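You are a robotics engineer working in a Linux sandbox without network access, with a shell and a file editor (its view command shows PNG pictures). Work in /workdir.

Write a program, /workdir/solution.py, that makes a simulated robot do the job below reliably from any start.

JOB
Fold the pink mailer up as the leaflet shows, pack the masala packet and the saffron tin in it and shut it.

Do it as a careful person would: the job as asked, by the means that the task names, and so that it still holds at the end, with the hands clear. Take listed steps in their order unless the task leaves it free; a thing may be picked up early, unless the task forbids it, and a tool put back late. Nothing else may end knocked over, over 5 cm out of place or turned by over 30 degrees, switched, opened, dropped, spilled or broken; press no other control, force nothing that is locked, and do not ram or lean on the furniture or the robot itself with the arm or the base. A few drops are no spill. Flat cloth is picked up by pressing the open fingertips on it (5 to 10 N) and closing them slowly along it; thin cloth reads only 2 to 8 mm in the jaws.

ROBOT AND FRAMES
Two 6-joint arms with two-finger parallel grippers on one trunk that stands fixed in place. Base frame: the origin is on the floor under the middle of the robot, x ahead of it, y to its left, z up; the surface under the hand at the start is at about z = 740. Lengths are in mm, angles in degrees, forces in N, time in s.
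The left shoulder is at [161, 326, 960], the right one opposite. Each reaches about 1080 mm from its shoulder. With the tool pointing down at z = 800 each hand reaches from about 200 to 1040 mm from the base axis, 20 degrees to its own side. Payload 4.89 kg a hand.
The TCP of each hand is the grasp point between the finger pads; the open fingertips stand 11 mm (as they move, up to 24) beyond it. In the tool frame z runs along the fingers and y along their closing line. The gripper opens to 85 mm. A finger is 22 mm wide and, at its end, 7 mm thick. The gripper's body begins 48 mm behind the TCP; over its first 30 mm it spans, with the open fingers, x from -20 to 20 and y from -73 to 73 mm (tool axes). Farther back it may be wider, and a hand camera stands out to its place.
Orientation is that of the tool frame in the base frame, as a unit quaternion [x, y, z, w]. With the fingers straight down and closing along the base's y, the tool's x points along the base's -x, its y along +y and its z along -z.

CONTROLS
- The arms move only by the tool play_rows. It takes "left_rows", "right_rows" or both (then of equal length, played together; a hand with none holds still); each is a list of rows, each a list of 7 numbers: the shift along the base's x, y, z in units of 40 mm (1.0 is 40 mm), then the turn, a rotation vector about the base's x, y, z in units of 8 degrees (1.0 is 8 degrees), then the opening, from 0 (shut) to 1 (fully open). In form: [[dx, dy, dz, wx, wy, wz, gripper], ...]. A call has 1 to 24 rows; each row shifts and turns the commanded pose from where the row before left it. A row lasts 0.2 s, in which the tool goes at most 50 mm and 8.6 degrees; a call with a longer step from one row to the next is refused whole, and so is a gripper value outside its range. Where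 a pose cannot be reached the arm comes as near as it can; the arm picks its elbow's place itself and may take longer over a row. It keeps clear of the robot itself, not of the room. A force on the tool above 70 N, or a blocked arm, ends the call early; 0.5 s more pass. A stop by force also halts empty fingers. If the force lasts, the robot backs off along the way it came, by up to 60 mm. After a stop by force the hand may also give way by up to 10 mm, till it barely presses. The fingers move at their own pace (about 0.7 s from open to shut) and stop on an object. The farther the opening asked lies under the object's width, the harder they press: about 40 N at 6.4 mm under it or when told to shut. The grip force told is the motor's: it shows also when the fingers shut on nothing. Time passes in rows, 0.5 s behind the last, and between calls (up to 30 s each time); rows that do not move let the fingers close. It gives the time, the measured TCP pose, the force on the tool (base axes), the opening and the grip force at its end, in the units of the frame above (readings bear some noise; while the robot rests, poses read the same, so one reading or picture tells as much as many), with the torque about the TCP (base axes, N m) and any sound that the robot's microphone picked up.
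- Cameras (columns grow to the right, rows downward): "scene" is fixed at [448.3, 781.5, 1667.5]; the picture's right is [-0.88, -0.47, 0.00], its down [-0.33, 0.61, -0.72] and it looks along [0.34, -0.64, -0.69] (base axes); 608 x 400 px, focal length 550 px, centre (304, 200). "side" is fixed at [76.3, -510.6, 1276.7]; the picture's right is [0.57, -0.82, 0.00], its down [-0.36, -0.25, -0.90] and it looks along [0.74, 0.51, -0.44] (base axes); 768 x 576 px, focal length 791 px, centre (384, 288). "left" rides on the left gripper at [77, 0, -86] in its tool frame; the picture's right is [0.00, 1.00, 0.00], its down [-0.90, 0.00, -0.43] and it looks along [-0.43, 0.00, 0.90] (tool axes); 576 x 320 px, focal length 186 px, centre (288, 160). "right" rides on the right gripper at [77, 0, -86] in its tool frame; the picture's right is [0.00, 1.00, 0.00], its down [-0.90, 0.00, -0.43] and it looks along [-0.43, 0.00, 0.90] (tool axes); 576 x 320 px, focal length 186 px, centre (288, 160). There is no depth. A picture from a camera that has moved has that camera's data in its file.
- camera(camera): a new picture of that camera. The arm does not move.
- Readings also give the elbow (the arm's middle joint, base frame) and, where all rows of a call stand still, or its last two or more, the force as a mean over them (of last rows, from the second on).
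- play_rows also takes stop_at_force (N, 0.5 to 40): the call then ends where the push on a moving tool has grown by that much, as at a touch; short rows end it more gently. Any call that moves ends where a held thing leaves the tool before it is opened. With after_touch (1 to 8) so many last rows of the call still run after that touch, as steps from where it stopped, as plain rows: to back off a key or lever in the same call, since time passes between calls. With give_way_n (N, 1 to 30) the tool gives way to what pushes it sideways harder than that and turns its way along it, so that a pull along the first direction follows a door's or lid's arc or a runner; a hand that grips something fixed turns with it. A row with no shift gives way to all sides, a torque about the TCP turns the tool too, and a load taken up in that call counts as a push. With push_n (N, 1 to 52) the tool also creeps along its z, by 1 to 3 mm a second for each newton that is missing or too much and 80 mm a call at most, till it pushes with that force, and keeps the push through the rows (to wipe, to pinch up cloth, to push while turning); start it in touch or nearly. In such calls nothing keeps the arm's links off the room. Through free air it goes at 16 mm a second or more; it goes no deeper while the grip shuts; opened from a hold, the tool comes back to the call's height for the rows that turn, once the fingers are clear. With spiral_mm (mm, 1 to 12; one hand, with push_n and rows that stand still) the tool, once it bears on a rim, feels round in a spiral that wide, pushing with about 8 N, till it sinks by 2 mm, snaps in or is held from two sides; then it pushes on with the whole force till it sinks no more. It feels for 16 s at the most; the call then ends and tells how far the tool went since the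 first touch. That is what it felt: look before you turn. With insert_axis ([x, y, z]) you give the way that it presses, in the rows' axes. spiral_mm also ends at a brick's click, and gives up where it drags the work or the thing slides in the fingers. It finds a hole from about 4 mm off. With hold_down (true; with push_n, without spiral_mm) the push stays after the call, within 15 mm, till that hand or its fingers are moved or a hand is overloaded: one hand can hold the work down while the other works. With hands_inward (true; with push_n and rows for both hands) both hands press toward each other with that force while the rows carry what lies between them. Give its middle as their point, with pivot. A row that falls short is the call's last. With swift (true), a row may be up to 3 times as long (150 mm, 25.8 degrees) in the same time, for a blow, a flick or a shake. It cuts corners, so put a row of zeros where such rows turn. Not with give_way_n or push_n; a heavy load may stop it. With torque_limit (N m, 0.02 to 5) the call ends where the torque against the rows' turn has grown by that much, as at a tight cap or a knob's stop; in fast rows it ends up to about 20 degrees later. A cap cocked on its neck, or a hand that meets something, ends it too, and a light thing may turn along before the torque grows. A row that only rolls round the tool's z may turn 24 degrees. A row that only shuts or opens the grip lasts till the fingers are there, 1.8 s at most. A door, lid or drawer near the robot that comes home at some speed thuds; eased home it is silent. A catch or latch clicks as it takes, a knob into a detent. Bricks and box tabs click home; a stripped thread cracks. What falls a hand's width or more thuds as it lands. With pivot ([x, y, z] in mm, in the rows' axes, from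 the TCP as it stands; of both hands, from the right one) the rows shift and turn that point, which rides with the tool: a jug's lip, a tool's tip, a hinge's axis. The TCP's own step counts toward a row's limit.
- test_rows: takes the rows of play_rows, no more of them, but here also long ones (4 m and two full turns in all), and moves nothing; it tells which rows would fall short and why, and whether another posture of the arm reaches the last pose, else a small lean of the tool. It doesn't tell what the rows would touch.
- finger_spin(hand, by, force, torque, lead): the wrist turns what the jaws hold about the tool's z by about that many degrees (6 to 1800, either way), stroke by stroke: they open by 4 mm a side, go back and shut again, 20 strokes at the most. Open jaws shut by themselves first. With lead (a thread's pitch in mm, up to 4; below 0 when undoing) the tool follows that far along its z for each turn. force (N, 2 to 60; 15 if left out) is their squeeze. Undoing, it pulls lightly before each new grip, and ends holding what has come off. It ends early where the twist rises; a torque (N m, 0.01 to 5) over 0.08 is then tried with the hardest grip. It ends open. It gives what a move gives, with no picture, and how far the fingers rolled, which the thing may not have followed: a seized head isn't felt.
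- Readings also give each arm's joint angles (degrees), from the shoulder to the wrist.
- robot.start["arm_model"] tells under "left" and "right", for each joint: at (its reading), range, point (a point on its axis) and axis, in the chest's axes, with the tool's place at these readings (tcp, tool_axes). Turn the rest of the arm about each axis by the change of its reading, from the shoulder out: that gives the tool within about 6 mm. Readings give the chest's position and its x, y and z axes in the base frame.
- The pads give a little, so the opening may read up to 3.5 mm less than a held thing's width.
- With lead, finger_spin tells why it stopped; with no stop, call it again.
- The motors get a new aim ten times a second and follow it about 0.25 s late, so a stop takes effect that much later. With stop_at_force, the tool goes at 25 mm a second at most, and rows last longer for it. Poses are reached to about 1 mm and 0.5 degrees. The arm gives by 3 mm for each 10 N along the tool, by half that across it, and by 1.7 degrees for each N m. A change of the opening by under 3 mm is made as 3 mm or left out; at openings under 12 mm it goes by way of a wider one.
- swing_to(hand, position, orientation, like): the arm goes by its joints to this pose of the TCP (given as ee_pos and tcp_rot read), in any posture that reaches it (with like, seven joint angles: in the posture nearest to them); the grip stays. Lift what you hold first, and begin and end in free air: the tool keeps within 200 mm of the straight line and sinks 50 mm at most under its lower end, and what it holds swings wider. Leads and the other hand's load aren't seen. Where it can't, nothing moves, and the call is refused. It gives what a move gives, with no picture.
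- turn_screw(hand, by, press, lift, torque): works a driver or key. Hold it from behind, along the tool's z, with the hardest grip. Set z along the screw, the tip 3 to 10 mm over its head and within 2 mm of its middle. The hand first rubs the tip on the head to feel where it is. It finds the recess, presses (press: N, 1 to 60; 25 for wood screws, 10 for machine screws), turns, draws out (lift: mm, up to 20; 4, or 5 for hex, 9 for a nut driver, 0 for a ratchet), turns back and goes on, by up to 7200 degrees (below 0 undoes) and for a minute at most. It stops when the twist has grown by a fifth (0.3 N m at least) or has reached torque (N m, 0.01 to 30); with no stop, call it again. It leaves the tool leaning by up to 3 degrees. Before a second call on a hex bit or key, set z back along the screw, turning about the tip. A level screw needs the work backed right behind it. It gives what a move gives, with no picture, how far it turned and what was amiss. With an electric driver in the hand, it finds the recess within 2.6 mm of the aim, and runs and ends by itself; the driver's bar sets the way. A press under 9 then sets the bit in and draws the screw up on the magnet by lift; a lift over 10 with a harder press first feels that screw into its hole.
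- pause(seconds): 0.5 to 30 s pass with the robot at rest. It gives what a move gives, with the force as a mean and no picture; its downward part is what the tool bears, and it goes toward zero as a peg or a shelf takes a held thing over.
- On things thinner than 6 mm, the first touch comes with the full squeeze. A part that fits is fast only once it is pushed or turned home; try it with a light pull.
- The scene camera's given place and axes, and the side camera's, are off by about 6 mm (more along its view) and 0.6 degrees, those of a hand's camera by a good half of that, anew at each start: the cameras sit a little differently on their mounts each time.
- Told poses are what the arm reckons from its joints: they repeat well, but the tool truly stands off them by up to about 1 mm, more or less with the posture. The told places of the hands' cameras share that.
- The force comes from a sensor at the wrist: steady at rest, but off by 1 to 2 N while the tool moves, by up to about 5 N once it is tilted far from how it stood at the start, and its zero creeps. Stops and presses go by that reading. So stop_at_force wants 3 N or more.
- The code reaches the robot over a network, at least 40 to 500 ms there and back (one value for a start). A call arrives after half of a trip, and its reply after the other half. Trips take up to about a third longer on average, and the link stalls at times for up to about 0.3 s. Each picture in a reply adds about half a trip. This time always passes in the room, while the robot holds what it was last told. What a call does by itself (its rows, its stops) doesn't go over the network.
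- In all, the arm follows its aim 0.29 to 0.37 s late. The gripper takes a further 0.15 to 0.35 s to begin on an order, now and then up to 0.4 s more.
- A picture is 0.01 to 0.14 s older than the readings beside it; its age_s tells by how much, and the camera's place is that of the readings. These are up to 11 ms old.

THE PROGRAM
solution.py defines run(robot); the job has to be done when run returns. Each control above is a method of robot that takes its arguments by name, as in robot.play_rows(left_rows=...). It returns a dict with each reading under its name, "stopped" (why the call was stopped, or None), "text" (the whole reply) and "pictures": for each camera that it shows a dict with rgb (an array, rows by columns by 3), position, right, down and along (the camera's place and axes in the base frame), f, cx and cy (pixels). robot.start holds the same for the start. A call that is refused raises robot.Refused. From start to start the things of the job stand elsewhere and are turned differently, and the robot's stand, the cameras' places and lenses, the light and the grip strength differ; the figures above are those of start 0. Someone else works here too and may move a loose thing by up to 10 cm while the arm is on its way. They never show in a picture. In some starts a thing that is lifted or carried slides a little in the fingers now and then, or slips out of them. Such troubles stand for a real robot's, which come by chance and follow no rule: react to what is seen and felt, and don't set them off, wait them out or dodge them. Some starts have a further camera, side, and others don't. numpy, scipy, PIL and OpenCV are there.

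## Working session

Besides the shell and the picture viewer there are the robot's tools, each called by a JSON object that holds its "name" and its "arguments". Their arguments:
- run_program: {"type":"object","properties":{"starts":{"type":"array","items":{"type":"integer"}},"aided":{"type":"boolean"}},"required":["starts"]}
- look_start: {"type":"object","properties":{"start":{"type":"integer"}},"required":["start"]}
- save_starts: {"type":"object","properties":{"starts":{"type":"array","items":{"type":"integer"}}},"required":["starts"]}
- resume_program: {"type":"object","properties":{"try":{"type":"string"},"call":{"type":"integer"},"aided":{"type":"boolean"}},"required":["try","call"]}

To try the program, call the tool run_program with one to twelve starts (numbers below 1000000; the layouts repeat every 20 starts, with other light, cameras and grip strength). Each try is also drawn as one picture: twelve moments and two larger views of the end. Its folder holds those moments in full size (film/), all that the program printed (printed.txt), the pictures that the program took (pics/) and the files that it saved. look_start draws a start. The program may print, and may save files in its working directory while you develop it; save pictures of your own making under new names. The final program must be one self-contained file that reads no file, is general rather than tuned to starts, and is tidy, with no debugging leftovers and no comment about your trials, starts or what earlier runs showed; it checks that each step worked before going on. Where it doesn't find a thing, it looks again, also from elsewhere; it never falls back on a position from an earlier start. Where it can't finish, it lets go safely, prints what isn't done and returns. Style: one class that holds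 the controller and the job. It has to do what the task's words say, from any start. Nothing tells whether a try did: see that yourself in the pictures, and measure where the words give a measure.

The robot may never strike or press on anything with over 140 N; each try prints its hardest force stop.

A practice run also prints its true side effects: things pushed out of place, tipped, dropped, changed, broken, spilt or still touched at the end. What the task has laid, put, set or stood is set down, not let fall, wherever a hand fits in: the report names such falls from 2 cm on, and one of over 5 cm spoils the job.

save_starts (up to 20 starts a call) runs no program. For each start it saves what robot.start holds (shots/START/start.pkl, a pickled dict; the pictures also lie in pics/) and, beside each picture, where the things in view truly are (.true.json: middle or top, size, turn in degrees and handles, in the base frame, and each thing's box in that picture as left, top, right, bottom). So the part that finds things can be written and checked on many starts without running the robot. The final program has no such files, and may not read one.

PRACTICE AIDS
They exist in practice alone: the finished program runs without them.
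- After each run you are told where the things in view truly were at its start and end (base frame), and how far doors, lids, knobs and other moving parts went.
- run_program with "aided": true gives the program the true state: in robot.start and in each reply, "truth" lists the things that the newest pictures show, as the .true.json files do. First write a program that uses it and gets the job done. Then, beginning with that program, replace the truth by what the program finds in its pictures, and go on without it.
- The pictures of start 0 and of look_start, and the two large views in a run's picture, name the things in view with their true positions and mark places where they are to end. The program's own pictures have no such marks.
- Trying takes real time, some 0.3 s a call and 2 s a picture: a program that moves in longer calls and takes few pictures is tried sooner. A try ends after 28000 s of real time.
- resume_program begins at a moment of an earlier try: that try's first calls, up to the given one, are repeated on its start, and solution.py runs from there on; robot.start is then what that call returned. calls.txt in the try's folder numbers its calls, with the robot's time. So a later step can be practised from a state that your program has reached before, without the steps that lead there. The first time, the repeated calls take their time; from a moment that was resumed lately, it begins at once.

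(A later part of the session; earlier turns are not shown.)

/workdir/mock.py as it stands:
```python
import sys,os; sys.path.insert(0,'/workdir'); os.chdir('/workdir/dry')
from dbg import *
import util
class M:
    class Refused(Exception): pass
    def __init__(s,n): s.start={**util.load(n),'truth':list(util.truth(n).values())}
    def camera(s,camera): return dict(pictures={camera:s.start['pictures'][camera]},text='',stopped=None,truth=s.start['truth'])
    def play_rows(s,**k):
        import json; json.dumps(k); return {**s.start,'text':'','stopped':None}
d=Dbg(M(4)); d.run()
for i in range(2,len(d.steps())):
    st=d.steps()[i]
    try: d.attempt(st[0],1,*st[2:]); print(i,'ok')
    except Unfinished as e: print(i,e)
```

```bash
cd /workdir && cat job.py | sed -n 520,1100p
```

```text
    def grasp_pose(self, name, hand, item):
        """The pose and heading in which to take an item; the hand leans out as far as its arm's reach asks."""
        point = np.array([item["x"], item["y"], item["z"]])
        outward = unit([*(point[:2] - self.shoulder[hand]), 0])
        yaw = wrap(item["yaw"], 180) if name == PACKET else np.degrees(np.arctan2(outward[1], outward[0]))
        for lean in np.arange(0, 0.7, 0.05):
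            pose = self.jaws(point, yaw, 80, lean * outward)
            if norm(pose[1].apply((0, 0, -238))[:2] + pose[0][:2] - self.shoulder[hand]) < WRIST_REACH:
                break
        return pose, yaw, lean

    def pick(self, name, hand, item):
        """Take an item, aiming by a last look from just above it. Gives its heading in the jaws, or None if it was missed."""
        for _ in range(4):
            pose, yaw, _ = self.grasp_pose(name, hand, item)
            self.move({hand: over(pose, 55)}, rest=2)
            item = search_item(name, self.snap([hand]), self.mounts)
            if item is None:
                return None
            seen, heading, _ = self.grasp_pose(name, hand, item)
            if norm(seen[0] - pose[0]) < 20 and abs(heading - yaw) < 15:
                break
        else:
            return None
        self.move({hand: over(seen, 22)})
        if not self.move({hand: seen}, step=5, stop_at_force=8):
            return None
        self.grip(hand, 43, 3)
        return heading if 45 < self.opening(hand) < 56 else None

    def set_down(self, hand, pose, opening):
        """Lower the held item until it touches, and let go of it."""
        if self.move({hand: over(pose, 14)}, step=20, carrying=True):
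            self.move({hand: over(pose, -5)}, step=4, stop_at_force=3)
        self.grip(hand, opening)
        self.move({hand: over(self.aim[hand], 30)})

    def withdraw(self, hand):
        """From an item's place back to the vantage, round the outside of the mailer."""
        self.grip(hand, max(70.0, self.aim[hand][2]))
        self.move({hand: [over(self.aim[hand], TABLE + 150 - self.tips(hand)[2]), self.vantage(hand, 90), self.vantage(hand)]})

    def free_spot(self, out, item, lane):
        """The bare place nearest to an item that lies beside the mailer's lane and in easy reach."""
        xs, ys = self.edge + np.arange(0, 400, 5.0), out * (lane + np.arange(-50, 300, 5.0))
        shown, _ = plan_view("table", self.views, self.mounts, TABLE, xs, ys)
        grid = np.dstack(np.meshgrid(xs, ys, indexing="ij"))
        bare = (shown > 0.5) | (norm(grid - (item["x"], item["y"]), axis=2) < 70)
        bare = cv2.erode(bare.astype(np.uint8), np.ones((25, 25)), borderValue=0) > 0
        usable = bare & (grid[..., 0] > self.edge + 90) & (norm(grid - self.shoulder[HAND[-out]], axis=2) < WRIST_REACH - 60)
        if not usable.any():
            raise Unfinished("there is no room beside the mailer")
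        return np.array([*min(grid[usable], key=lambda p: norm(p - (item["x"], item["y"]))), TABLE])

    def make_room(self, name):
        """Set an item aside if it lies where the blank or the hands will pass, or at the end of the arm's reach."""
        item = self.find_item(name)
        middle = self.world(MIDDLE)[1]
        out = 1 if item["y"] > middle else -1
        hand, lane = HAND[-out], 300 + max(0, out * middle)
        if out * item["y"] > lane and not self.grasp_pose(name, hand, item)[2]:
            return True
        spot = self.free_spot(out, item, lane + 15)
        self.move({hand: over(self.grasp_pose(name, hand, item)[0], 130)})
        heading = self.pick(name, hand, item)
        if heading is not None:
            turn = about_z(np.clip(heading, -30, 30) - heading)
            p, R, opening = self.aim[hand]
            goal = np.array([*(spot[:2] + turn.apply(p - self.tips(hand))[:2]), p[2]]), turn * R, opening
            if self.move({hand: [over(self.aim[hand], 25), over(goal, 25)]}, step=25, carrying=True):
                self.set_down(hand, goal, 70)
        self.withdraw(hand)
        self.look()
        return False

    def peek(self, hand, name):
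        """Where an item lies in the open box, as (u, v, turn), or None."""
        self.move({hand: [over(self.aim[hand], max(0, TABLE + 110 - self.tips(hand)[2])), self.pose((0, 10, 145), (0, sin(15), -cos(15)), opening=60)]}, rest=2)
        item = search_item(name, self.snap([hand]), self.mounts, TABLE + CARD)
        if item is None:
            return None
        u, v, _ = self.local(np.array([item["x"], item["y"], TABLE]))
        return (u, v, wrap(item["yaw"] - self.mailer["yaw"] - 90, 180)) if abs(u) < 80 and abs(v) < 54 else None

    def bring(self, name, u, v):
        """Carry an item from the table into the box. Gives the hand that did it, or None."""
        item = self.find_item(name)
        side = -1 if item["y"] > self.mailer["y"] else 1
        hand = HAND[side]
        self.move({hand: [self.vantage(hand, 90), over(self.grasp_pose(name, hand, item)[0], 130)]})
        heading = self.mailer["yaw"] + 90
        place = self.jaws(self.world((u, v, CARD)), heading, 43, about_z(self.mailer["yaw"]).apply((0.05 * (u < 0) * -1, 0, 0)))
        beside = self.jaws(self.world((side * 220, 20, 0)), heading, 43)
        if self.pick(name, hand, item) is not None:
            way = [over(self.aim[hand], 30), over(beside, 30), over(beside, 85), over(place, 82)]
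            if self.move({hand: way}, step=25, carrying=True) and self.opening(hand) > 45:
                self.snap([hand])
                self.set_down(hand, place, 57)
                return hand
        self.withdraw(hand)
        return None

    def pack_tin(self):
        """The open jaws fit only the middle of the box: the tin is set down there and pushed on to the right."""
        hand = self.bring(TIN, 15, 23)
        tin = hand and self.peek(hand, TIN)
        if tin:
            way = [(tin[0] - 44, 100), (tin[0] - 44, 14), (10, 14), (2, 14), (2, 110)]
            self.move({hand: [self.pose((u, tin[1] + 3, z), (0, sin(15), -cos(15))) for u, z in way[:1]]}, rest=2)
            self.move({hand: [self.pose((u, tin[1] + 3, z), (0, sin(15), -cos(15))) for u, z in way[1:]]}, step=15)
            tin = self.peek(hand, TIN)
        self.look()
        return bool(tin) and 36 < tin[0] < 49

    def pack_packet(self):
        hand = self.bring(PACKET, -19, 3)
        packet = hand and self.peek(hand, PACKET)
        self.look()
        return bool(packet) and packet[1] - 44 - 25 * abs(sin(packet[2])) > -48

    # ---- laying the blank at the table's edge

    def stroke(self, middle, yaw):
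        """Both hands' ways for a slide that brings the blank's middle and its yaw to these values, or None."""
        spots = np.array([(side * u, v, 0.0) for side, hand in HAND.items() for panel, points in DRAG_SPOTS.items() for u, v in points
                          if self.mailer.get(f"{hand} {panel}", self.mailer.get(panel, 0)) < 8])
        start = self.world(MIDDLE)
        middle, turn = start + (middle - start) * (OVERSHOOT + 3 / (1 + norm(middle - start))), OVERSHOOT * wrap(yaw - self.mailer["yaw"])
        shares = np.linspace(0, 1, int(abs(turn) / 5) + 2)
        tracks = np.array([start + k * (middle - start) + about_z(self.mailer["yaw"] + k * turn).apply(spots - MIDDLE) for k in shares])
        borne = (tracks[..., 0].min(0) > self.edge + 28) & (tracks[..., 0].max(0) < self.edge + 330)
        left, right = (borne & (norm(tracks[..., :2] - self.shoulder[hand], axis=2).max(0) < WRIST_REACH) for hand in HANDS)
        gap = (tracks[:, :, None, 1] - tracks[:, None, :, 1]).min(0) * (left[:, None] & right[None])
        if gap.max() < 170:
            return None
        return {hand: [tool_pose(tracks[i, spot] + (0, 0, CARD), camera=about_z((k - 0.5) * turn).apply((-1, 0, 0))) for i, k in enumerate(shares)]
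                for hand, spot in zip(HANDS, np.unravel_index(gap.argmax(), gap.shape))}

    def slide(self, ways):
        self.move({h: [over(w[0], 130), over(w[0], 30)] for h, w in ways.items()})
        self.move({h: [over(w[0], 3), pressing(w[0], 12)] for h, w in ways.items()}, step=20, rest=1)
        self.move({h: [pressing(p, 12) for p in w[1:]] for h, w in ways.items()}, step=20, rest=1)
        self.move({h: [over(w[-1], 8), over(w[-1], 130)] for h, w in ways.items()})

    def place(self, slack=1.0):
        """Slide the blank, stroke by stroke, until it lies square with its base just inside the table's edge."""
        for _ in range(12):
            turn, middle = wrap(-90 - self.mailer["yaw"]), self.world(MIDDLE)
            if abs(self.mailer["x"] - self.edge - INSET) + 3.5 * abs(turn) < 7 * slack and abs(self.mailer["y"]) < 25 * slack:
                return True
            centre = np.array([self.edge + 140, 0, TABLE])
            options = [(np.array([self.edge + INSET + MIDDLE[1], 0, TABLE]), turn)] if abs(turn) < 50 else []
            options += [(centre, np.clip(turn, -most, most)) for most in (90, 70, 50, 30) if middle[0] < self.edge + 175]
            ways = next(filter(None, (self.stroke(goal, self.mailer["yaw"] + by) for goal, by in options + [(centre, 0)])), None)
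            if ways is None:
                return False
            self.slide(ways)
            self.look()
        return False

    # ---- front and back wall

    def front_push(self, hinge_v, radius, angle, pitch):
        """A fingertip under the card that stands out toward the robot from this hinge. It comes in slantwise, clear of the trunk."""
        out, normal = np.array([0, -cos(angle), sin(angle)]), np.array([0, sin(angle), cos(angle)])
        along = np.array([-sin(pitch) * sin(45), sin(pitch) * cos(45), -cos(pitch)])
        return self.pose((24, hinge_v, CARD / 2) + radius * out - CARD / 2 * normal, along, along * (-1, -1, 0), toward=normal)

    def raise_back(self):
        """Hold the back wall down and tilt the base up against it: the crease then keeps the lid off the table."""
        self.place(1.5)
        way = [self.front_push(54, 158, a, 60) for a in (-10, *range(0, 51, 5))]
        wait, spot = self.shifted(way[0], (0, -30, 0)), self.pin(-30, 84, 10)
        self.move({"left": over(spot, 80), "right": over(wait, 90)})
        self.hold("left", spot)
        self.move({"right": [wait, way[0]]})
        self.move({"right": way[1:]}, step=15)
        self.move({"right": way[-3:0:-2] + [wait, over(wait, 140)]})
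        self.lift("left", 110)
        self.look({"back": 18, "tipped": 1})
        return self.mailer["back"] > 12

    def rod(self, angle, u=48):
        """The right hand's shut fingers, from the side, under the far end of the lid."""
        out, normal = np.array([0, cos(angle), sin(angle)]), np.array([0, -sin(angle), cos(angle)])
        return self.pose((u, 54, CARD / 2) + 202 * out - 10 * normal, (-cos(30), 0, -sin(30)), camera=(0, 0, 1))

    def fold_back(self):
        ready, spot = self.rod(8, u=150), self.pin(-25, -1, 0, 66)
        self.move({"left": over(self.pin(-25, 0, 0, 40), 100), "right": over(ready, 150)})
        self.hold("left", spot, height=45)
        self.move({"right": [ready, self.rod(8)]})
        self.move({"right": [self.rod(a) for a in range(15, 141, 5)]}, step=30)
        self.move({"right": [self.rod(a) for a in range(130, 59, -10)] + [self.rod(60, u=190)]})
        self.move({"left": [over(spot, 8), self.shifted(spot, (0, -20, 25)), self.shifted(spot, (0, -20, 80))]})
        self.look({"back": 68, "tipped": 0})
        return self.mailer["back"] > 50

    def fold_front(self):
        self.place(2.5)
        under, spot = self.front_push(-54, 50, -30, 60), self.pin(-42, 12, 22, 10)
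        wait = self.shifted(under, (0, -32, 0))
        self.move({"left": over(spot, 110), "right": over(wait, 110)})
        self.hold("left", spot, 24)
        self.move({"right": [wait, under]})
        way = [self.front_push(-54, 48, a, np.interp(a, (60, 130), (60, 45))) for a in range(-20, 141, 10)]
        self.move({"right": way}, step=12)
        self.move({"right": way[-2:7:-2] + [over(wait, 60), over(wait, 140)]})
        self.lift("left", 110)
        self.look({"front": 66})
        return self.mailer["front"] > 50

    # ---- ears and side walls

    def hold_base(self, side, ready):
        """The other hand holds the base down, while the hand of this side waits at the ready pose."""
        spot = self.pin(-side * 28, 4, 8, 8)
        self.move({HAND[-side]: over(spot, 110), HAND[side]: ready})
        self.hold(HAND[-side], spot, 22)

    def ear_push(self, side, end, angle):
        up, inward = np.array([0, end * cos(68), sin(68)]), np.array([0, -end * sin(68), cos(68)])
        across = np.array([side, 0, 0])
        out, normal = across * cos(angle) + inward * sin(angle), inward * cos(angle) - across * sin(angle)
        point = (side * 85, end * 54, CARD / 2) + np.interp(angle, (0, 90), (26, 14)) * up + 39 * out - CARD / 2 * normal
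        return self.pose(point, (-side * cos(35), 0, -sin(35)), toward=normal)

    def fold_ears(self, side):
        """Both ears of a side are bent far past square, so that they spring back to square."""
        hand = HAND[side]
        front, front_low, middle, back_low, clear = (self.pose((side * 165, v, z), (-side * cos(35), 0, -sin(35)))
                                                     for v, z in ((-95, 140), (-95, 22), (0, 30), (95, 22), (0, 110)))
        self.hold_base(side, front)
        self.move({hand: front_low})
        for end, after in ((-1, back_low), (1, clear)):
            self.move({hand: [self.ear_push(side, end, a) for a in (-25, *range(0, 161, 10))]}, step=12)
            self.move({hand: [self.ear_push(side, end, a) for a in range(140, 39, -20)] + [middle, after]})
        self.lift(HAND[-side], 110)
        ears = [hand + " front ear", hand + " back ear"]
        self.look({"front": 60, "back": 60, **dict.fromkeys(ears, 88)})
        return min(self.mailer[ear] for ear in ears) > 60

    def wall_push(self, side, u, v, z, lean, pitch, opening=50.0):
        """The inner fingertip at this point of a side."""
        along = np.array([-side * sin(lean), cos(lean) * sin(pitch), -cos(lean) * cos(pitch)])
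        return self.pose((side * u, v, z), along, (0, -cos(pitch), -sin(pitch)), opening, finger=(-side, 0, 0))

    def raise_flap(self, side):
        """Bend a side flap up from where it overhangs the table."""
        def at(angle, v=-37):
            return self.wall_push(side, 88 + 112 * cos(angle) + 7 * sin(angle), v, 112 * sin(angle) - 12 * cos(angle), 0, 56, 0.0)

        hand = HAND[side]
        self.place(2.0)
        self.hold_base(side, self.wall_push(side, 200, -75, 100, 0, 56, 0.0))
        self.move({hand: [at(-8, -75), at(-8)]})
        self.move({hand: [at(a) for a in range(0, 101, 10)]}, step=20)
        self.move({hand: [at(80), at(60), at(40), at(40, -80), over(at(40, -80), 110)]})
        self.lift(HAND[-side], 110)
        self.look({hand + " wall": 48})
        return self.mailer[hand + " wall"] > 32

    def ear_jaws(self, z, opening):
        return self.pose((85, 8, z), (0, sin(28), -cos(28)), opening=opening)

    def square_walls(self):
        """The left fingers draw their ears together, which stands both long walls up; the right hand pinches its ears to keep them so."""
        def tips(z, opening):
            return self.pose((-90, 0, z), camera=(-1, 0, 0), opening=opening)

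        self.move({"left": tips(150, 85), "right": self.ear_jaws(130, 32)})
        self.move({"left": tips(75, 85), "right": self.ear_jaws(105, 32)})
        self.move({"left": tips(56, 85)}, step=10, rest=1)
        for z, opening in ((52, 65), (46, 45), (41, 24), (44, 34)):
            self.move({"left": tips(z, opening)}, rest=2)
        self.move({"right": self.ear_jaws(22, 32)}, step=25)
        self.grip("right", 0, 3)
        self.expect_between("right", 1.5, 7, "the ears")
        self.lift("left", 110)
        inward = np.clip(self.edge + 70 - self.mailer["x"], 0, 60)
        self.move({"right": [self.shifted(self.aim["right"], (0, inward, z)) for z in (0, -5)]}, step=15)
        self.look({"x": self.mailer["x"] + inward, "front": 86, "back": 85}, ["left"])
        return min(self.mailer["front"], self.mailer["back"]) > 78

    def wall_jaws(self, side, z, opening, u=85, v=22):
        return self.pose((side * u, v, z), (0, sin(33), -cos(33)), opening=opening)

    def roll_wall(self, side):
        """Raise a side wall, roll its lining over the ears, pinch the two together and press the rim till the tabs click."""
        hand = HAND[side]
        way = [self.wall_push(side, 88 + 112 * cos(a) + 7 * sin(a), -12, 112 * sin(a) - 6 * cos(a), 32, 45) for a in range(30, 91, 10)]
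        self.move({hand: [self.wall_push(side, 225, -25, z, 32, 45) for z in (150, 52)] + way[:1]})
        self.move({hand: way}, step=20)
        way = [(88 - 46 * sin(a) + 6 * cos(a), np.interp(a, (0, 90), (-12, 0)), 72 + 40 * cos(a),
                np.interp(a, (20, 90), (32, 8)), np.interp(a, (0, 90), (45, 20))) for a in range(15, 91, 15)]
        way += [(41, 4, 59, 5, 22), (43, 9, 47, 2, 26), (47, 14, 37, 0, 30)]
        self.move({hand: [self.wall_push(side, *point) for point in way]}, step=10)
        for pose in (self.wall_jaws(side, 30, 34, u=78), self.wall_jaws(side, 30, 16), self.wall_jaws(side, 28, 0)):
            self.move({hand: pose}, rest=3)
        self.expect_between(hand, 7, 12.5, "the rolled wall")
        self.grip(hand, 14)
        self.clicks = 0
        self.move({hand: [self.wall_jaws(side, 16, 14), self.wall_jaws(side, 3, 14)]}, step=6, rest=1)
        for _ in range(3):
            if self.clicks < 2:
                self.grip(hand, 0, 4)
                self.grip(hand, 14, 4)
        self.move({hand: self.wall_jaws(side, 28, 14, v=8)})
        return self.clicks > 0

    def hold_wall(self):
        self.grip("left", 0, 3)
        self.expect_between("left", 7, 12.5, "the left wall")
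        self.move({"left": over(self.aim["left"], -4)})

    def let_go(self, hands):
        self.move({hand: (*self.aim[hand][:2], 24.0) for hand in hands}, rest=2)
        self.move({hand: over(self.aim[hand], 130) for hand in hands})

    def lock_walls(self):
        rolled = {"wall": 90, "rim": 88, "lining": 92}
        if not (self.square_walls() and self.roll_wall(-1)):
            raise Stuck("the left wall is not locked")
        self.hold_wall()
        self.let_go(["right"])
        self.look({"left " + part: angle for part, angle in rolled.items()}, ["right"])
        if not self.roll_wall(1):
            raise Stuck("the right wall is not locked")
        self.let_go(HANDS)
        self.look({"front": 88, "back": 88, **{f"{hand} {part}": angle for hand in HANDS for part, angle in rolled.items()}})
        return min(self.mailer[crease] for crease in ("front", "back", "left wall", "right wall")) > 78

    # ---- the lid

    def lid_axes(self, lid):
        """The lid's hinge, its way from the hinge and its inner normal."""
        slope = 88 + lid
        return np.array([0, 54 + 65 * cos(88), CARD / 2 + 65 * sin(88)]), np.array([0, cos(slope), sin(slope)]), np.array([0, -sin(slope), cos(slope)])

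    def tuck_jaws(self, angle, back=0.0, opening=0.0):
        hinge, up, inward = self.lid_axes(0)
        out = up * cos(angle) + inward * sin(angle)
        along = -(out * sin(35) + (cos(35), 0, 0))
        return self.pose(hinge + 104.6 * up + 31 * out + (44, 0, 0) - back * along, along, out, opening)

    def crease_tuck(self):
        self.move({"left": [self.wall_jaws(-1, 110, 30, v=-20), self.wall_jaws(-1, 28, 30, v=8)]})
        self.hold_wall()
        self.move({"right": [self.pose((170, -40, 230), (-1, 1, -2), opening=40), self.tuck_jaws(0, 80, 40), self.tuck_jaws(0, 0, 40)]})
        self.grip("right", 0, 3)
        self.expect_between("right", 1.5, 5, "the tuck")
        self.move({"right": [self.tuck_jaws(a) for a in (*range(8, 105, 8), *range(96, 55, -8))]})
        self.grip("right", 36)
        self.move({"right": self.tuck_jaws(56, 90, 36)})
        self.let_go(["left"])
        self.look({"tuck": 53})
        return self.mailer["tuck"] > 35

    def wing_jaws(self, side, wing, lid, back=0.0, opening=0.0):
        hinge, up, inward = self.lid_axes(lid)
        out = np.array([side * cos(wing), 0, 0]) + inward * sin(wing)
        along = -(out * sin(35) + up * cos(35))
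        return self.pose(hinge + (side * 77, 0, 0) + 56 * up + 26 * out - back * along, along, out, opening)

    def fold_wings(self):
        """Both hands fold the wings and tip the lid by them until they have entered the box."""
        def both(poses):
            return {hand: [self.wing_jaws(side, *pose) for pose in poses] for side, hand in HAND.items()}

        self.move(both([(0, 0, 90, 40), (0, 0, 0, 40)]))
        self.move(both([(0, 0)]), rest=3)
        for hand in HANDS:
            self.expect_between(hand, 1.5, 5, "its wing")
        self.move(both([(a, 0) for a in range(8, 97, 8)] + [(np.interp(a, (20, 36), (96, 92)), a) for a in range(4, 37, 4)]))

    def leave_wing(self, side):
        self.grip(HAND[side], 34)
        self.move({HAND[side]: self.wing_jaws(side, 92, 36, 80, 34)})

    def astride(self, lid, tuck, at):
        """One fingertip on the tuck, this far from its crease, the other on the lid."""
        hinge, up, inward = self.lid_axes(lid)
        along_lid, off_lid = 104.6 + at * cos(tuck) + CARD / 2 * sin(tuck), at * sin(tuck) - CARD / 2 * cos(tuck)
        front = hinge + along_lid * up + off_lid * inward
        rear = hinge + (along_lid - np.sqrt(56 ** 2 - (off_lid + CARD / 2) ** 2)) * up - CARD / 2 * inward
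        return self.pose((front + rear) / 2 + (15, 0, 0), np.cross((1, 0, 0), front - rear), (1, 0, 0), 56.0)

    def tuck_in(self):
        """The right hand bends the tuck under and brings the lid down, while the left one steadies the box."""
        self.fold_wings()
        self.leave_wing(1)
        first = self.astride(36, 56, 44)
        self.move({"right": [self.pose((150, -90, 230), camera=(1, -1, 0), opening=56), over(first, 70), first]})
        self.leave_wing(-1)
        rim = self.pose((-93.5, -5, 66.6), (sin(20), 0, -cos(20)), camera=(-1, 0, 0))
        self.move({"left": [self.pose((-150, -80, 130), (1, 1, -2), camera=(-1, -1, 0)), self.shifted(rim, (-25, 0, 30))]})
        self.hold("left", rim, 14, 12)
        way = [(np.interp(tuck, (56, 114), (37, 48)), tuck, 44) for tuck in range(60, 115, 6)]
        way += [(53, 117, 44), (58, 116, 41), (63, 112, 36), (68, 106, 29), (73, 99, 21), (78, 90, 12)]
        self.move({"right": [self.astride(*point) for point in way]}, step=8)
        self.lift("right", 100)
        self.lift("left", 100)
        self.look({"lid": 75, "tuck": 100, "left wing": 89, "right wing": 89})
        return self.mailer["lid"] > 55 and min(self.mailer[crease] for crease in ("tuck", "left wing", "right wing")) > 70

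    def press_lid(self):
        above, near, home = (self.pose((0, -30, z), (0, sin(10), -cos(10))) for z in (170, 115, 61))
        self.move({"right": [above, near]})
        self.move({"right": home}, step=6, rest=2)
        height = self.tips("right")[2] - TABLE
        self.lift("right", 100)
        self.look({"lid": 90, "tuck": 90})
        return height < 71 and self.mailer["lid"] > 84

    # ---- the job

    def attempt(self, what, tries, step, *arguments):
        """Repeat a step until its own check passes."""
        for _ in range(tries):
            try:
                if step(*arguments):
                    return
            except Stuck as trouble:
                print(f"{what}: {trouble}")
                self.back_off()
                self.look()
        raise Unfinished("it did not work")

    def steps(self):
        return [("find the blank", 1, self.survey),
                ("clear the packet out of the way", 5, self.make_room, PACKET),
                ("clear the tin out of the way", 5, self.make_room, TIN),
                ("lay the blank at the table's edge", 2, self.place),
                ("crease the back wall", 3, self.raise_back),
                ("fold the back wall", 3, self.fold_back),
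                ("fold the front wall", 3, self.fold_front),
                ("fold the right ears", 3, self.fold_ears, 1),
                ("fold the left ears", 3, self.fold_ears, -1),
                ("raise the left wall", 3, self.raise_flap, -1),
                ("raise the right wall", 3, self.raise_flap, 1),
                ("roll the side walls in", 1, self.lock_walls),
                ("pack the tin", 5, self.pack_tin),
                ("pack the packet", 5, self.pack_packet),
                ("fold the tuck", 3, self.crease_tuck),
                ("tuck the lid in", 1, self.tuck_in),
                ("press the lid shut", 3, self.press_lid)]

    def run(self, first=0):
        steps = self.steps()
        for index, step in enumerate(steps[first:], first):
            try:
                self.attempt(*step)
            except (Unfinished, Stuck, self.robot.Refused) as trouble:
                print(f"Stopped at '{step[0]}': {trouble}. Not done: {', '.join(s[0] for s in steps[index:])}.")
                return
        print("The mailer is folded, packed and shut.")


def run(robot):
    Job(robot).run()
```

```bash
cd /workdir && cat dbg.py && cat flt.py && cat t4.py && cat kchk.py && wc -l lsim.py kin.py mock.py vv.py
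```

```text
# development wrapper: logs to log.txt, saves camera replies and checkpoints
import pickle,time,sys,os,re,numpy as np,cv2,job
from job import *
np.set_printoptions(precision=1,suppress=True,linewidth=220)
def short(n):
    n=n.replace('pink mailer ','')
    for a,b in (('front wall','front'),('back wall','back'),('tuck flap','tuck'),('outer wall','wall'),('wall top','rim'),('inner wall','lining'),('lid wing','wing')): n=n.replace(a,b)
    return n
def ab(n): return n[0].upper()+''.join(w[:2] for w in n.split()[1:]) if ' ' in n else n[:2].upper()
class Tap:
    def __init__(s,robot,d): s.r,s.d,s.start,s.Refused=robot,d,robot.start,robot.Refused
    def __getattr__(s,name):
        def f(**k):
            r=getattr(s.r,name)(**k); s.d.called(name,k,r); return r
        return f
class Dbg(job.Job):
    film=()
    def __init__(s,robot,n=0):
        s.f=open('log.txt','w'); s.n=n; s.th={}; s.shots=[]; s.fresh=set(); s.t0=time.time(); s.idx=0; os.makedirs('d',exist_ok=True); s.raw=robot; s.nlook=0; s.label=''
        super().__init__(Tap(robot,s)); s.eat(robot.start)
    def log(s,*a): print(*a,file=s.f,flush=True)
    def eat(s,r):
        for t in r.get('truth') or []: s.th[short(t['name'])]=t; s.fresh.add(short(t['name']))
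    def tstate(s):
        m=s.th.get('pink mailer')
        return m and dict(x=m['centre'][0],y=m['centre'][1],yaw=m['yaw'],**{k:s.th[k]['now'] for k in FLAT if k in s.th and k in s.fresh})
    def called(s,name,k,r):
        s.n+=1; s.eat(r)
        if name=='camera':
            c=k['camera']; p=dict(r['pictures'][c]); p['rgb']=cv2.imencode('.png',np.ascontiguousarray(p['rgb']))[1]
            s.shots.append((c,p,{k:v for k,v in s.reply.items() if k.startswith(HANDS)})); return
        if name!='play_rows': return
        s.fresh=set(); s.eat(r); o=''; fr=sys._getframe(2)
        while fr.f_code.co_name in('move','grip','lift','hold','f'): fr=fr.f_back
        for h in HANDS:
            if h+'_rows' not in k and np.linalg.norm(r[h+'_force'])<4: continue
            tp=np.array(r[h+'_ee_pos'])+Rot.from_quat(r[h+'_tcp_rot']).apply([0,0,reach(r[h+'_gripper_width'])]); f=r[h+'_force']
            if s.mailer: tp=s.local(tp); f=about_z(-s.mailer['yaw']).apply(f)
            o+=f" {h[0].upper()}({tp[0]:.0f},{tp[1]:.0f},{tp[2]:.0f}) F({f[0]:.0f},{f[1]:.0f},{f[2]:.0f}) w{r[h+'_gripper_width']:.1f}"
        for l in r['text'].split('\n'):
            if l and not l.startswith(('t:','left_','right_','chest','left joints allow','right joints allow')) and l!=r['stopped']: o+=' | '+l[:150]
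        if r['stopped']: o+=' STOP '+r['stopped'][:200]
        ang=' '.join(f"{ab(c)}={s.th[c]['now']:.0f}" for c in FLAT if c in s.fresh and abs(s.th[c]['now'])>2)
        s.log(f"  {s.n} t={r['t']:.0f} {fr.f_code.co_name}{o}"+(' ~ '+ang if ang else ''))
        if fr.f_code.co_name in s.film:
            for c in s.filmcams: s.eat(s.raw.camera(camera=c)); s.n+=1
    filmcams=('scene',)
    def dump(s,kind,**k):
        s.nlook+=1; pickle.dump(dict(kind=kind,shots=s.shots,mounts=s.mounts,mailer=s.mailer,edge=s.edge,truth=s.tstate(),th=dict(s.th),fresh=set(s.fresh),label=s.label,**k),open(f'd/{s.nlook:02d}_{kind}.pkl','wb')); s.shots=[]
    def report(s,tag):
        m,t=s.mailer,s.tstate(); o=f"#{s.n} {tag}{s.nlook} in {m['x']-s.edge:.1f} y {m['y']:.1f} yaw {m['yaw']:.1f}"
        if t: o+=f" err({m['x']-t['x']:.1f},{m['y']-t['y']:.1f},{wrap(m['yaw']-t['yaw']):.1f})"
        for c in FLAT:
            tv=t.get(c) if t else None
            if abs(m[c])>4 or abs(tv or 0)>4: o+=f" {ab(c)}={m[c]:.0f}"+(f"/{tv:.0f}" if tv is not None else '')
        s.log(o)
    def survey(s):
        r=super().survey(); s.dump('survey'); s.report('survey'); s.log('# edge',s.edge,{c:m.round(1).tolist() for c,m in s.mounts.items()}); return r
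    def look(s,expected=None,hands=HANDS):
        before=dict(s.mailer); t=time.process_time()
        try: super().look(expected,hands)
        finally: s.dump('look',before=before,expected=expected); s.report(f'({time.process_time()-t:.1f}s) look')
    def snap(s,cameras):
        v=super().snap(cameras); name=sys._getframe(1).f_code.co_name
        if name not in ('look','survey'):
            s.dump(name)
            for n in (PACKET,TIN):
                if n in s.fresh and n in s.th:
                    t=s.th[n]; e=search_item(n,v,s.mounts,TABLE+CARD*(name=='peek'))
                    if np.linalg.norm(np.array(t['centre'])-v[0]['position'])<260: s.log(f"#{s.n} {name}{s.nlook} {n[:3]} true{s.local(np.array(t['centre']))} {wrap(t['yaw']-s.mailer['yaw']-90,180):.0f} tilt {t['tilt']}",e and f"err({e['x']-t['centre'][0]:.1f},{e['y']-t['centre'][1]:.1f},{wrap(e['yaw']-t['yaw'],180)*(n==PACKET):.1f})")
        return v
    def attempt(s,what,tries,step,*a):
        s.idx=[x[0] for x in s.steps()].index(what); s.label=what
        pickle.dump(dict(n=s.n,state={k:getattr(s,k) for k in('aim','mounts','mailer','edge')}),open(f'd/ck{s.idx:02d}.ck','wb'))
        s.log(f"== {s.idx} {what} call {s.n} t={s.reply['t']:.0f} real {time.time()-s.t0:.0f}")
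        def wrapped(*a):
            try: r=step(*a)
            except Exception as e: s.log('!! ',type(e).__name__,str(e)[:200]); raise
            if not r: s.log('!! check failed')
            return r
        super().attempt(what,tries,wrapped,*a)
    def restore(s,run,idx):
        import glob; c=pickle.load(open(glob.glob(f'/workdir/runs/{run}*/d/ck{idx:02d}.ck')[0],'rb')); s.n=c['n']; s.__dict__.update(c['state'])
import sys,re
for l in open(sys.argv[1]):
    l=l.rstrip()
    if l.startswith(('==','!!')) or l.startswith('#') and len(sys.argv)>2: print(l[:170]); continue
    if l.startswith('#'): continue
    x=[p.split('~')[0].strip() for p in l.split('|')[1:]]; x=[' '.join(w for w in p.split() if 'pad' not in w) for p in x]; x=[p for p in x if p!='touch:']
    if x or 'STOP' in l: print('  ',' '.join(l.split()[:3]),*x,l[l.index('STOP'):].split('~')[0] if 'STOP' in l else '')
import sys,os; sys.path.insert(0,'/workdir'); os.chdir('/workdir/dry')
from dbg import *
import lsim,util,dbg
st=int(sys.argv[1]); th=util.truth(st); edge={11:662}.get(st,568 if st in(1,2,5,6,8,9,12,13,18) else 617)
m=th['pink mailer']; P,T=th[PACKET],th[TIN]
s=lsim.Sim(c=m['centre'][:2],yaw=m['yaw'],edge=edge,items=[(*P['centre'][:2],P['yaw']),(*T['centre'][:2],0)])
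def item(name,*a):
    t=[t for t in s.truth() if t['name']==name][0]; return dict(x=t['centre'][0],y=t['centre'][1],z=t['centre'][2]-9.5,yaw=t['yaw'])
job.search_item=item; job.plan_view=lambda th,v,m,h,xs,ys:np.ones((2,len(xs),len(ys)))
class D(Dbg):
    def survey(d): d.edge=edge; d.look(); return True
    def snap(d,c): s.snap(d.label); return []
    def look(d,expected=None,hands=HANDS):
        d.move({h:d.vantage(h) for h in hands},rest=2); d.eat(s.reply()); d.mailer=d.tstate(); d.report('look'); s.snap(d.label)
    def attempt(d,what,*a):
        if len(sys.argv)>2 and what.startswith(sys.argv[2]): raise Unfinished('test end')
        super().attempt(what,*a)
d=D(s); d.f=open(f'log{st}.txt','w'); d.run(); s.sheet(cols=6,W=260,span=800,views=((170,50),))
from ghost import *
from kin import Arm
class R:
    start=pickle.load(open('/workdir/shots/4/start.pkl','rb'))
def kcheck(edge,y=0):
    g=Ghost(R,edge+18,y,edge); aim=dict(g.aim); g.move({h:g.vantage(h) for h in HANDS}); rec=g.record(); A={h:Arm(R.start['arm_model'][h]) for h in HANDS}; g.aim=aim; res={}
    for h,n,p in rec:
        for st in g.subdivide([{h:p}],45.):
            q,e=A[h].ik(st[h][0],st[h][1].as_matrix()); A[h].q=q; m=np.minimum(q-A[h].rng[:,0],A[h].rng[:,1]-q); sing=abs(wrap(q[4],180))
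            r=res.setdefault((h,n),[999,0,999,0,999]); 
            if m.min()<r[0]: r[0],r[1]=m.min(),m.argmin()+1
            r[2]=min(r[2],sing); r[3]=max(r[3],e); r[4]=min(r[4],A[h].fk(q)[2][3][0])
        g.aim[h]=p
    for k,r in res.items():
        if r[0]<12 or r[2]<25 or r[3]>.5 or r[4]<190: print(edge,y,k,f'limit {r[0]:.0f} (j{r[1]}) sing {r[2]:.0f} err {r[3]:.1f} w1x {r[4]:.0f}')
if __name__=='__main__':
    for e in (568,624,672): kcheck(e)
  182 lsim.py
   29 kin.py
   14 mock.py
   41 vv.py
  266 total
```

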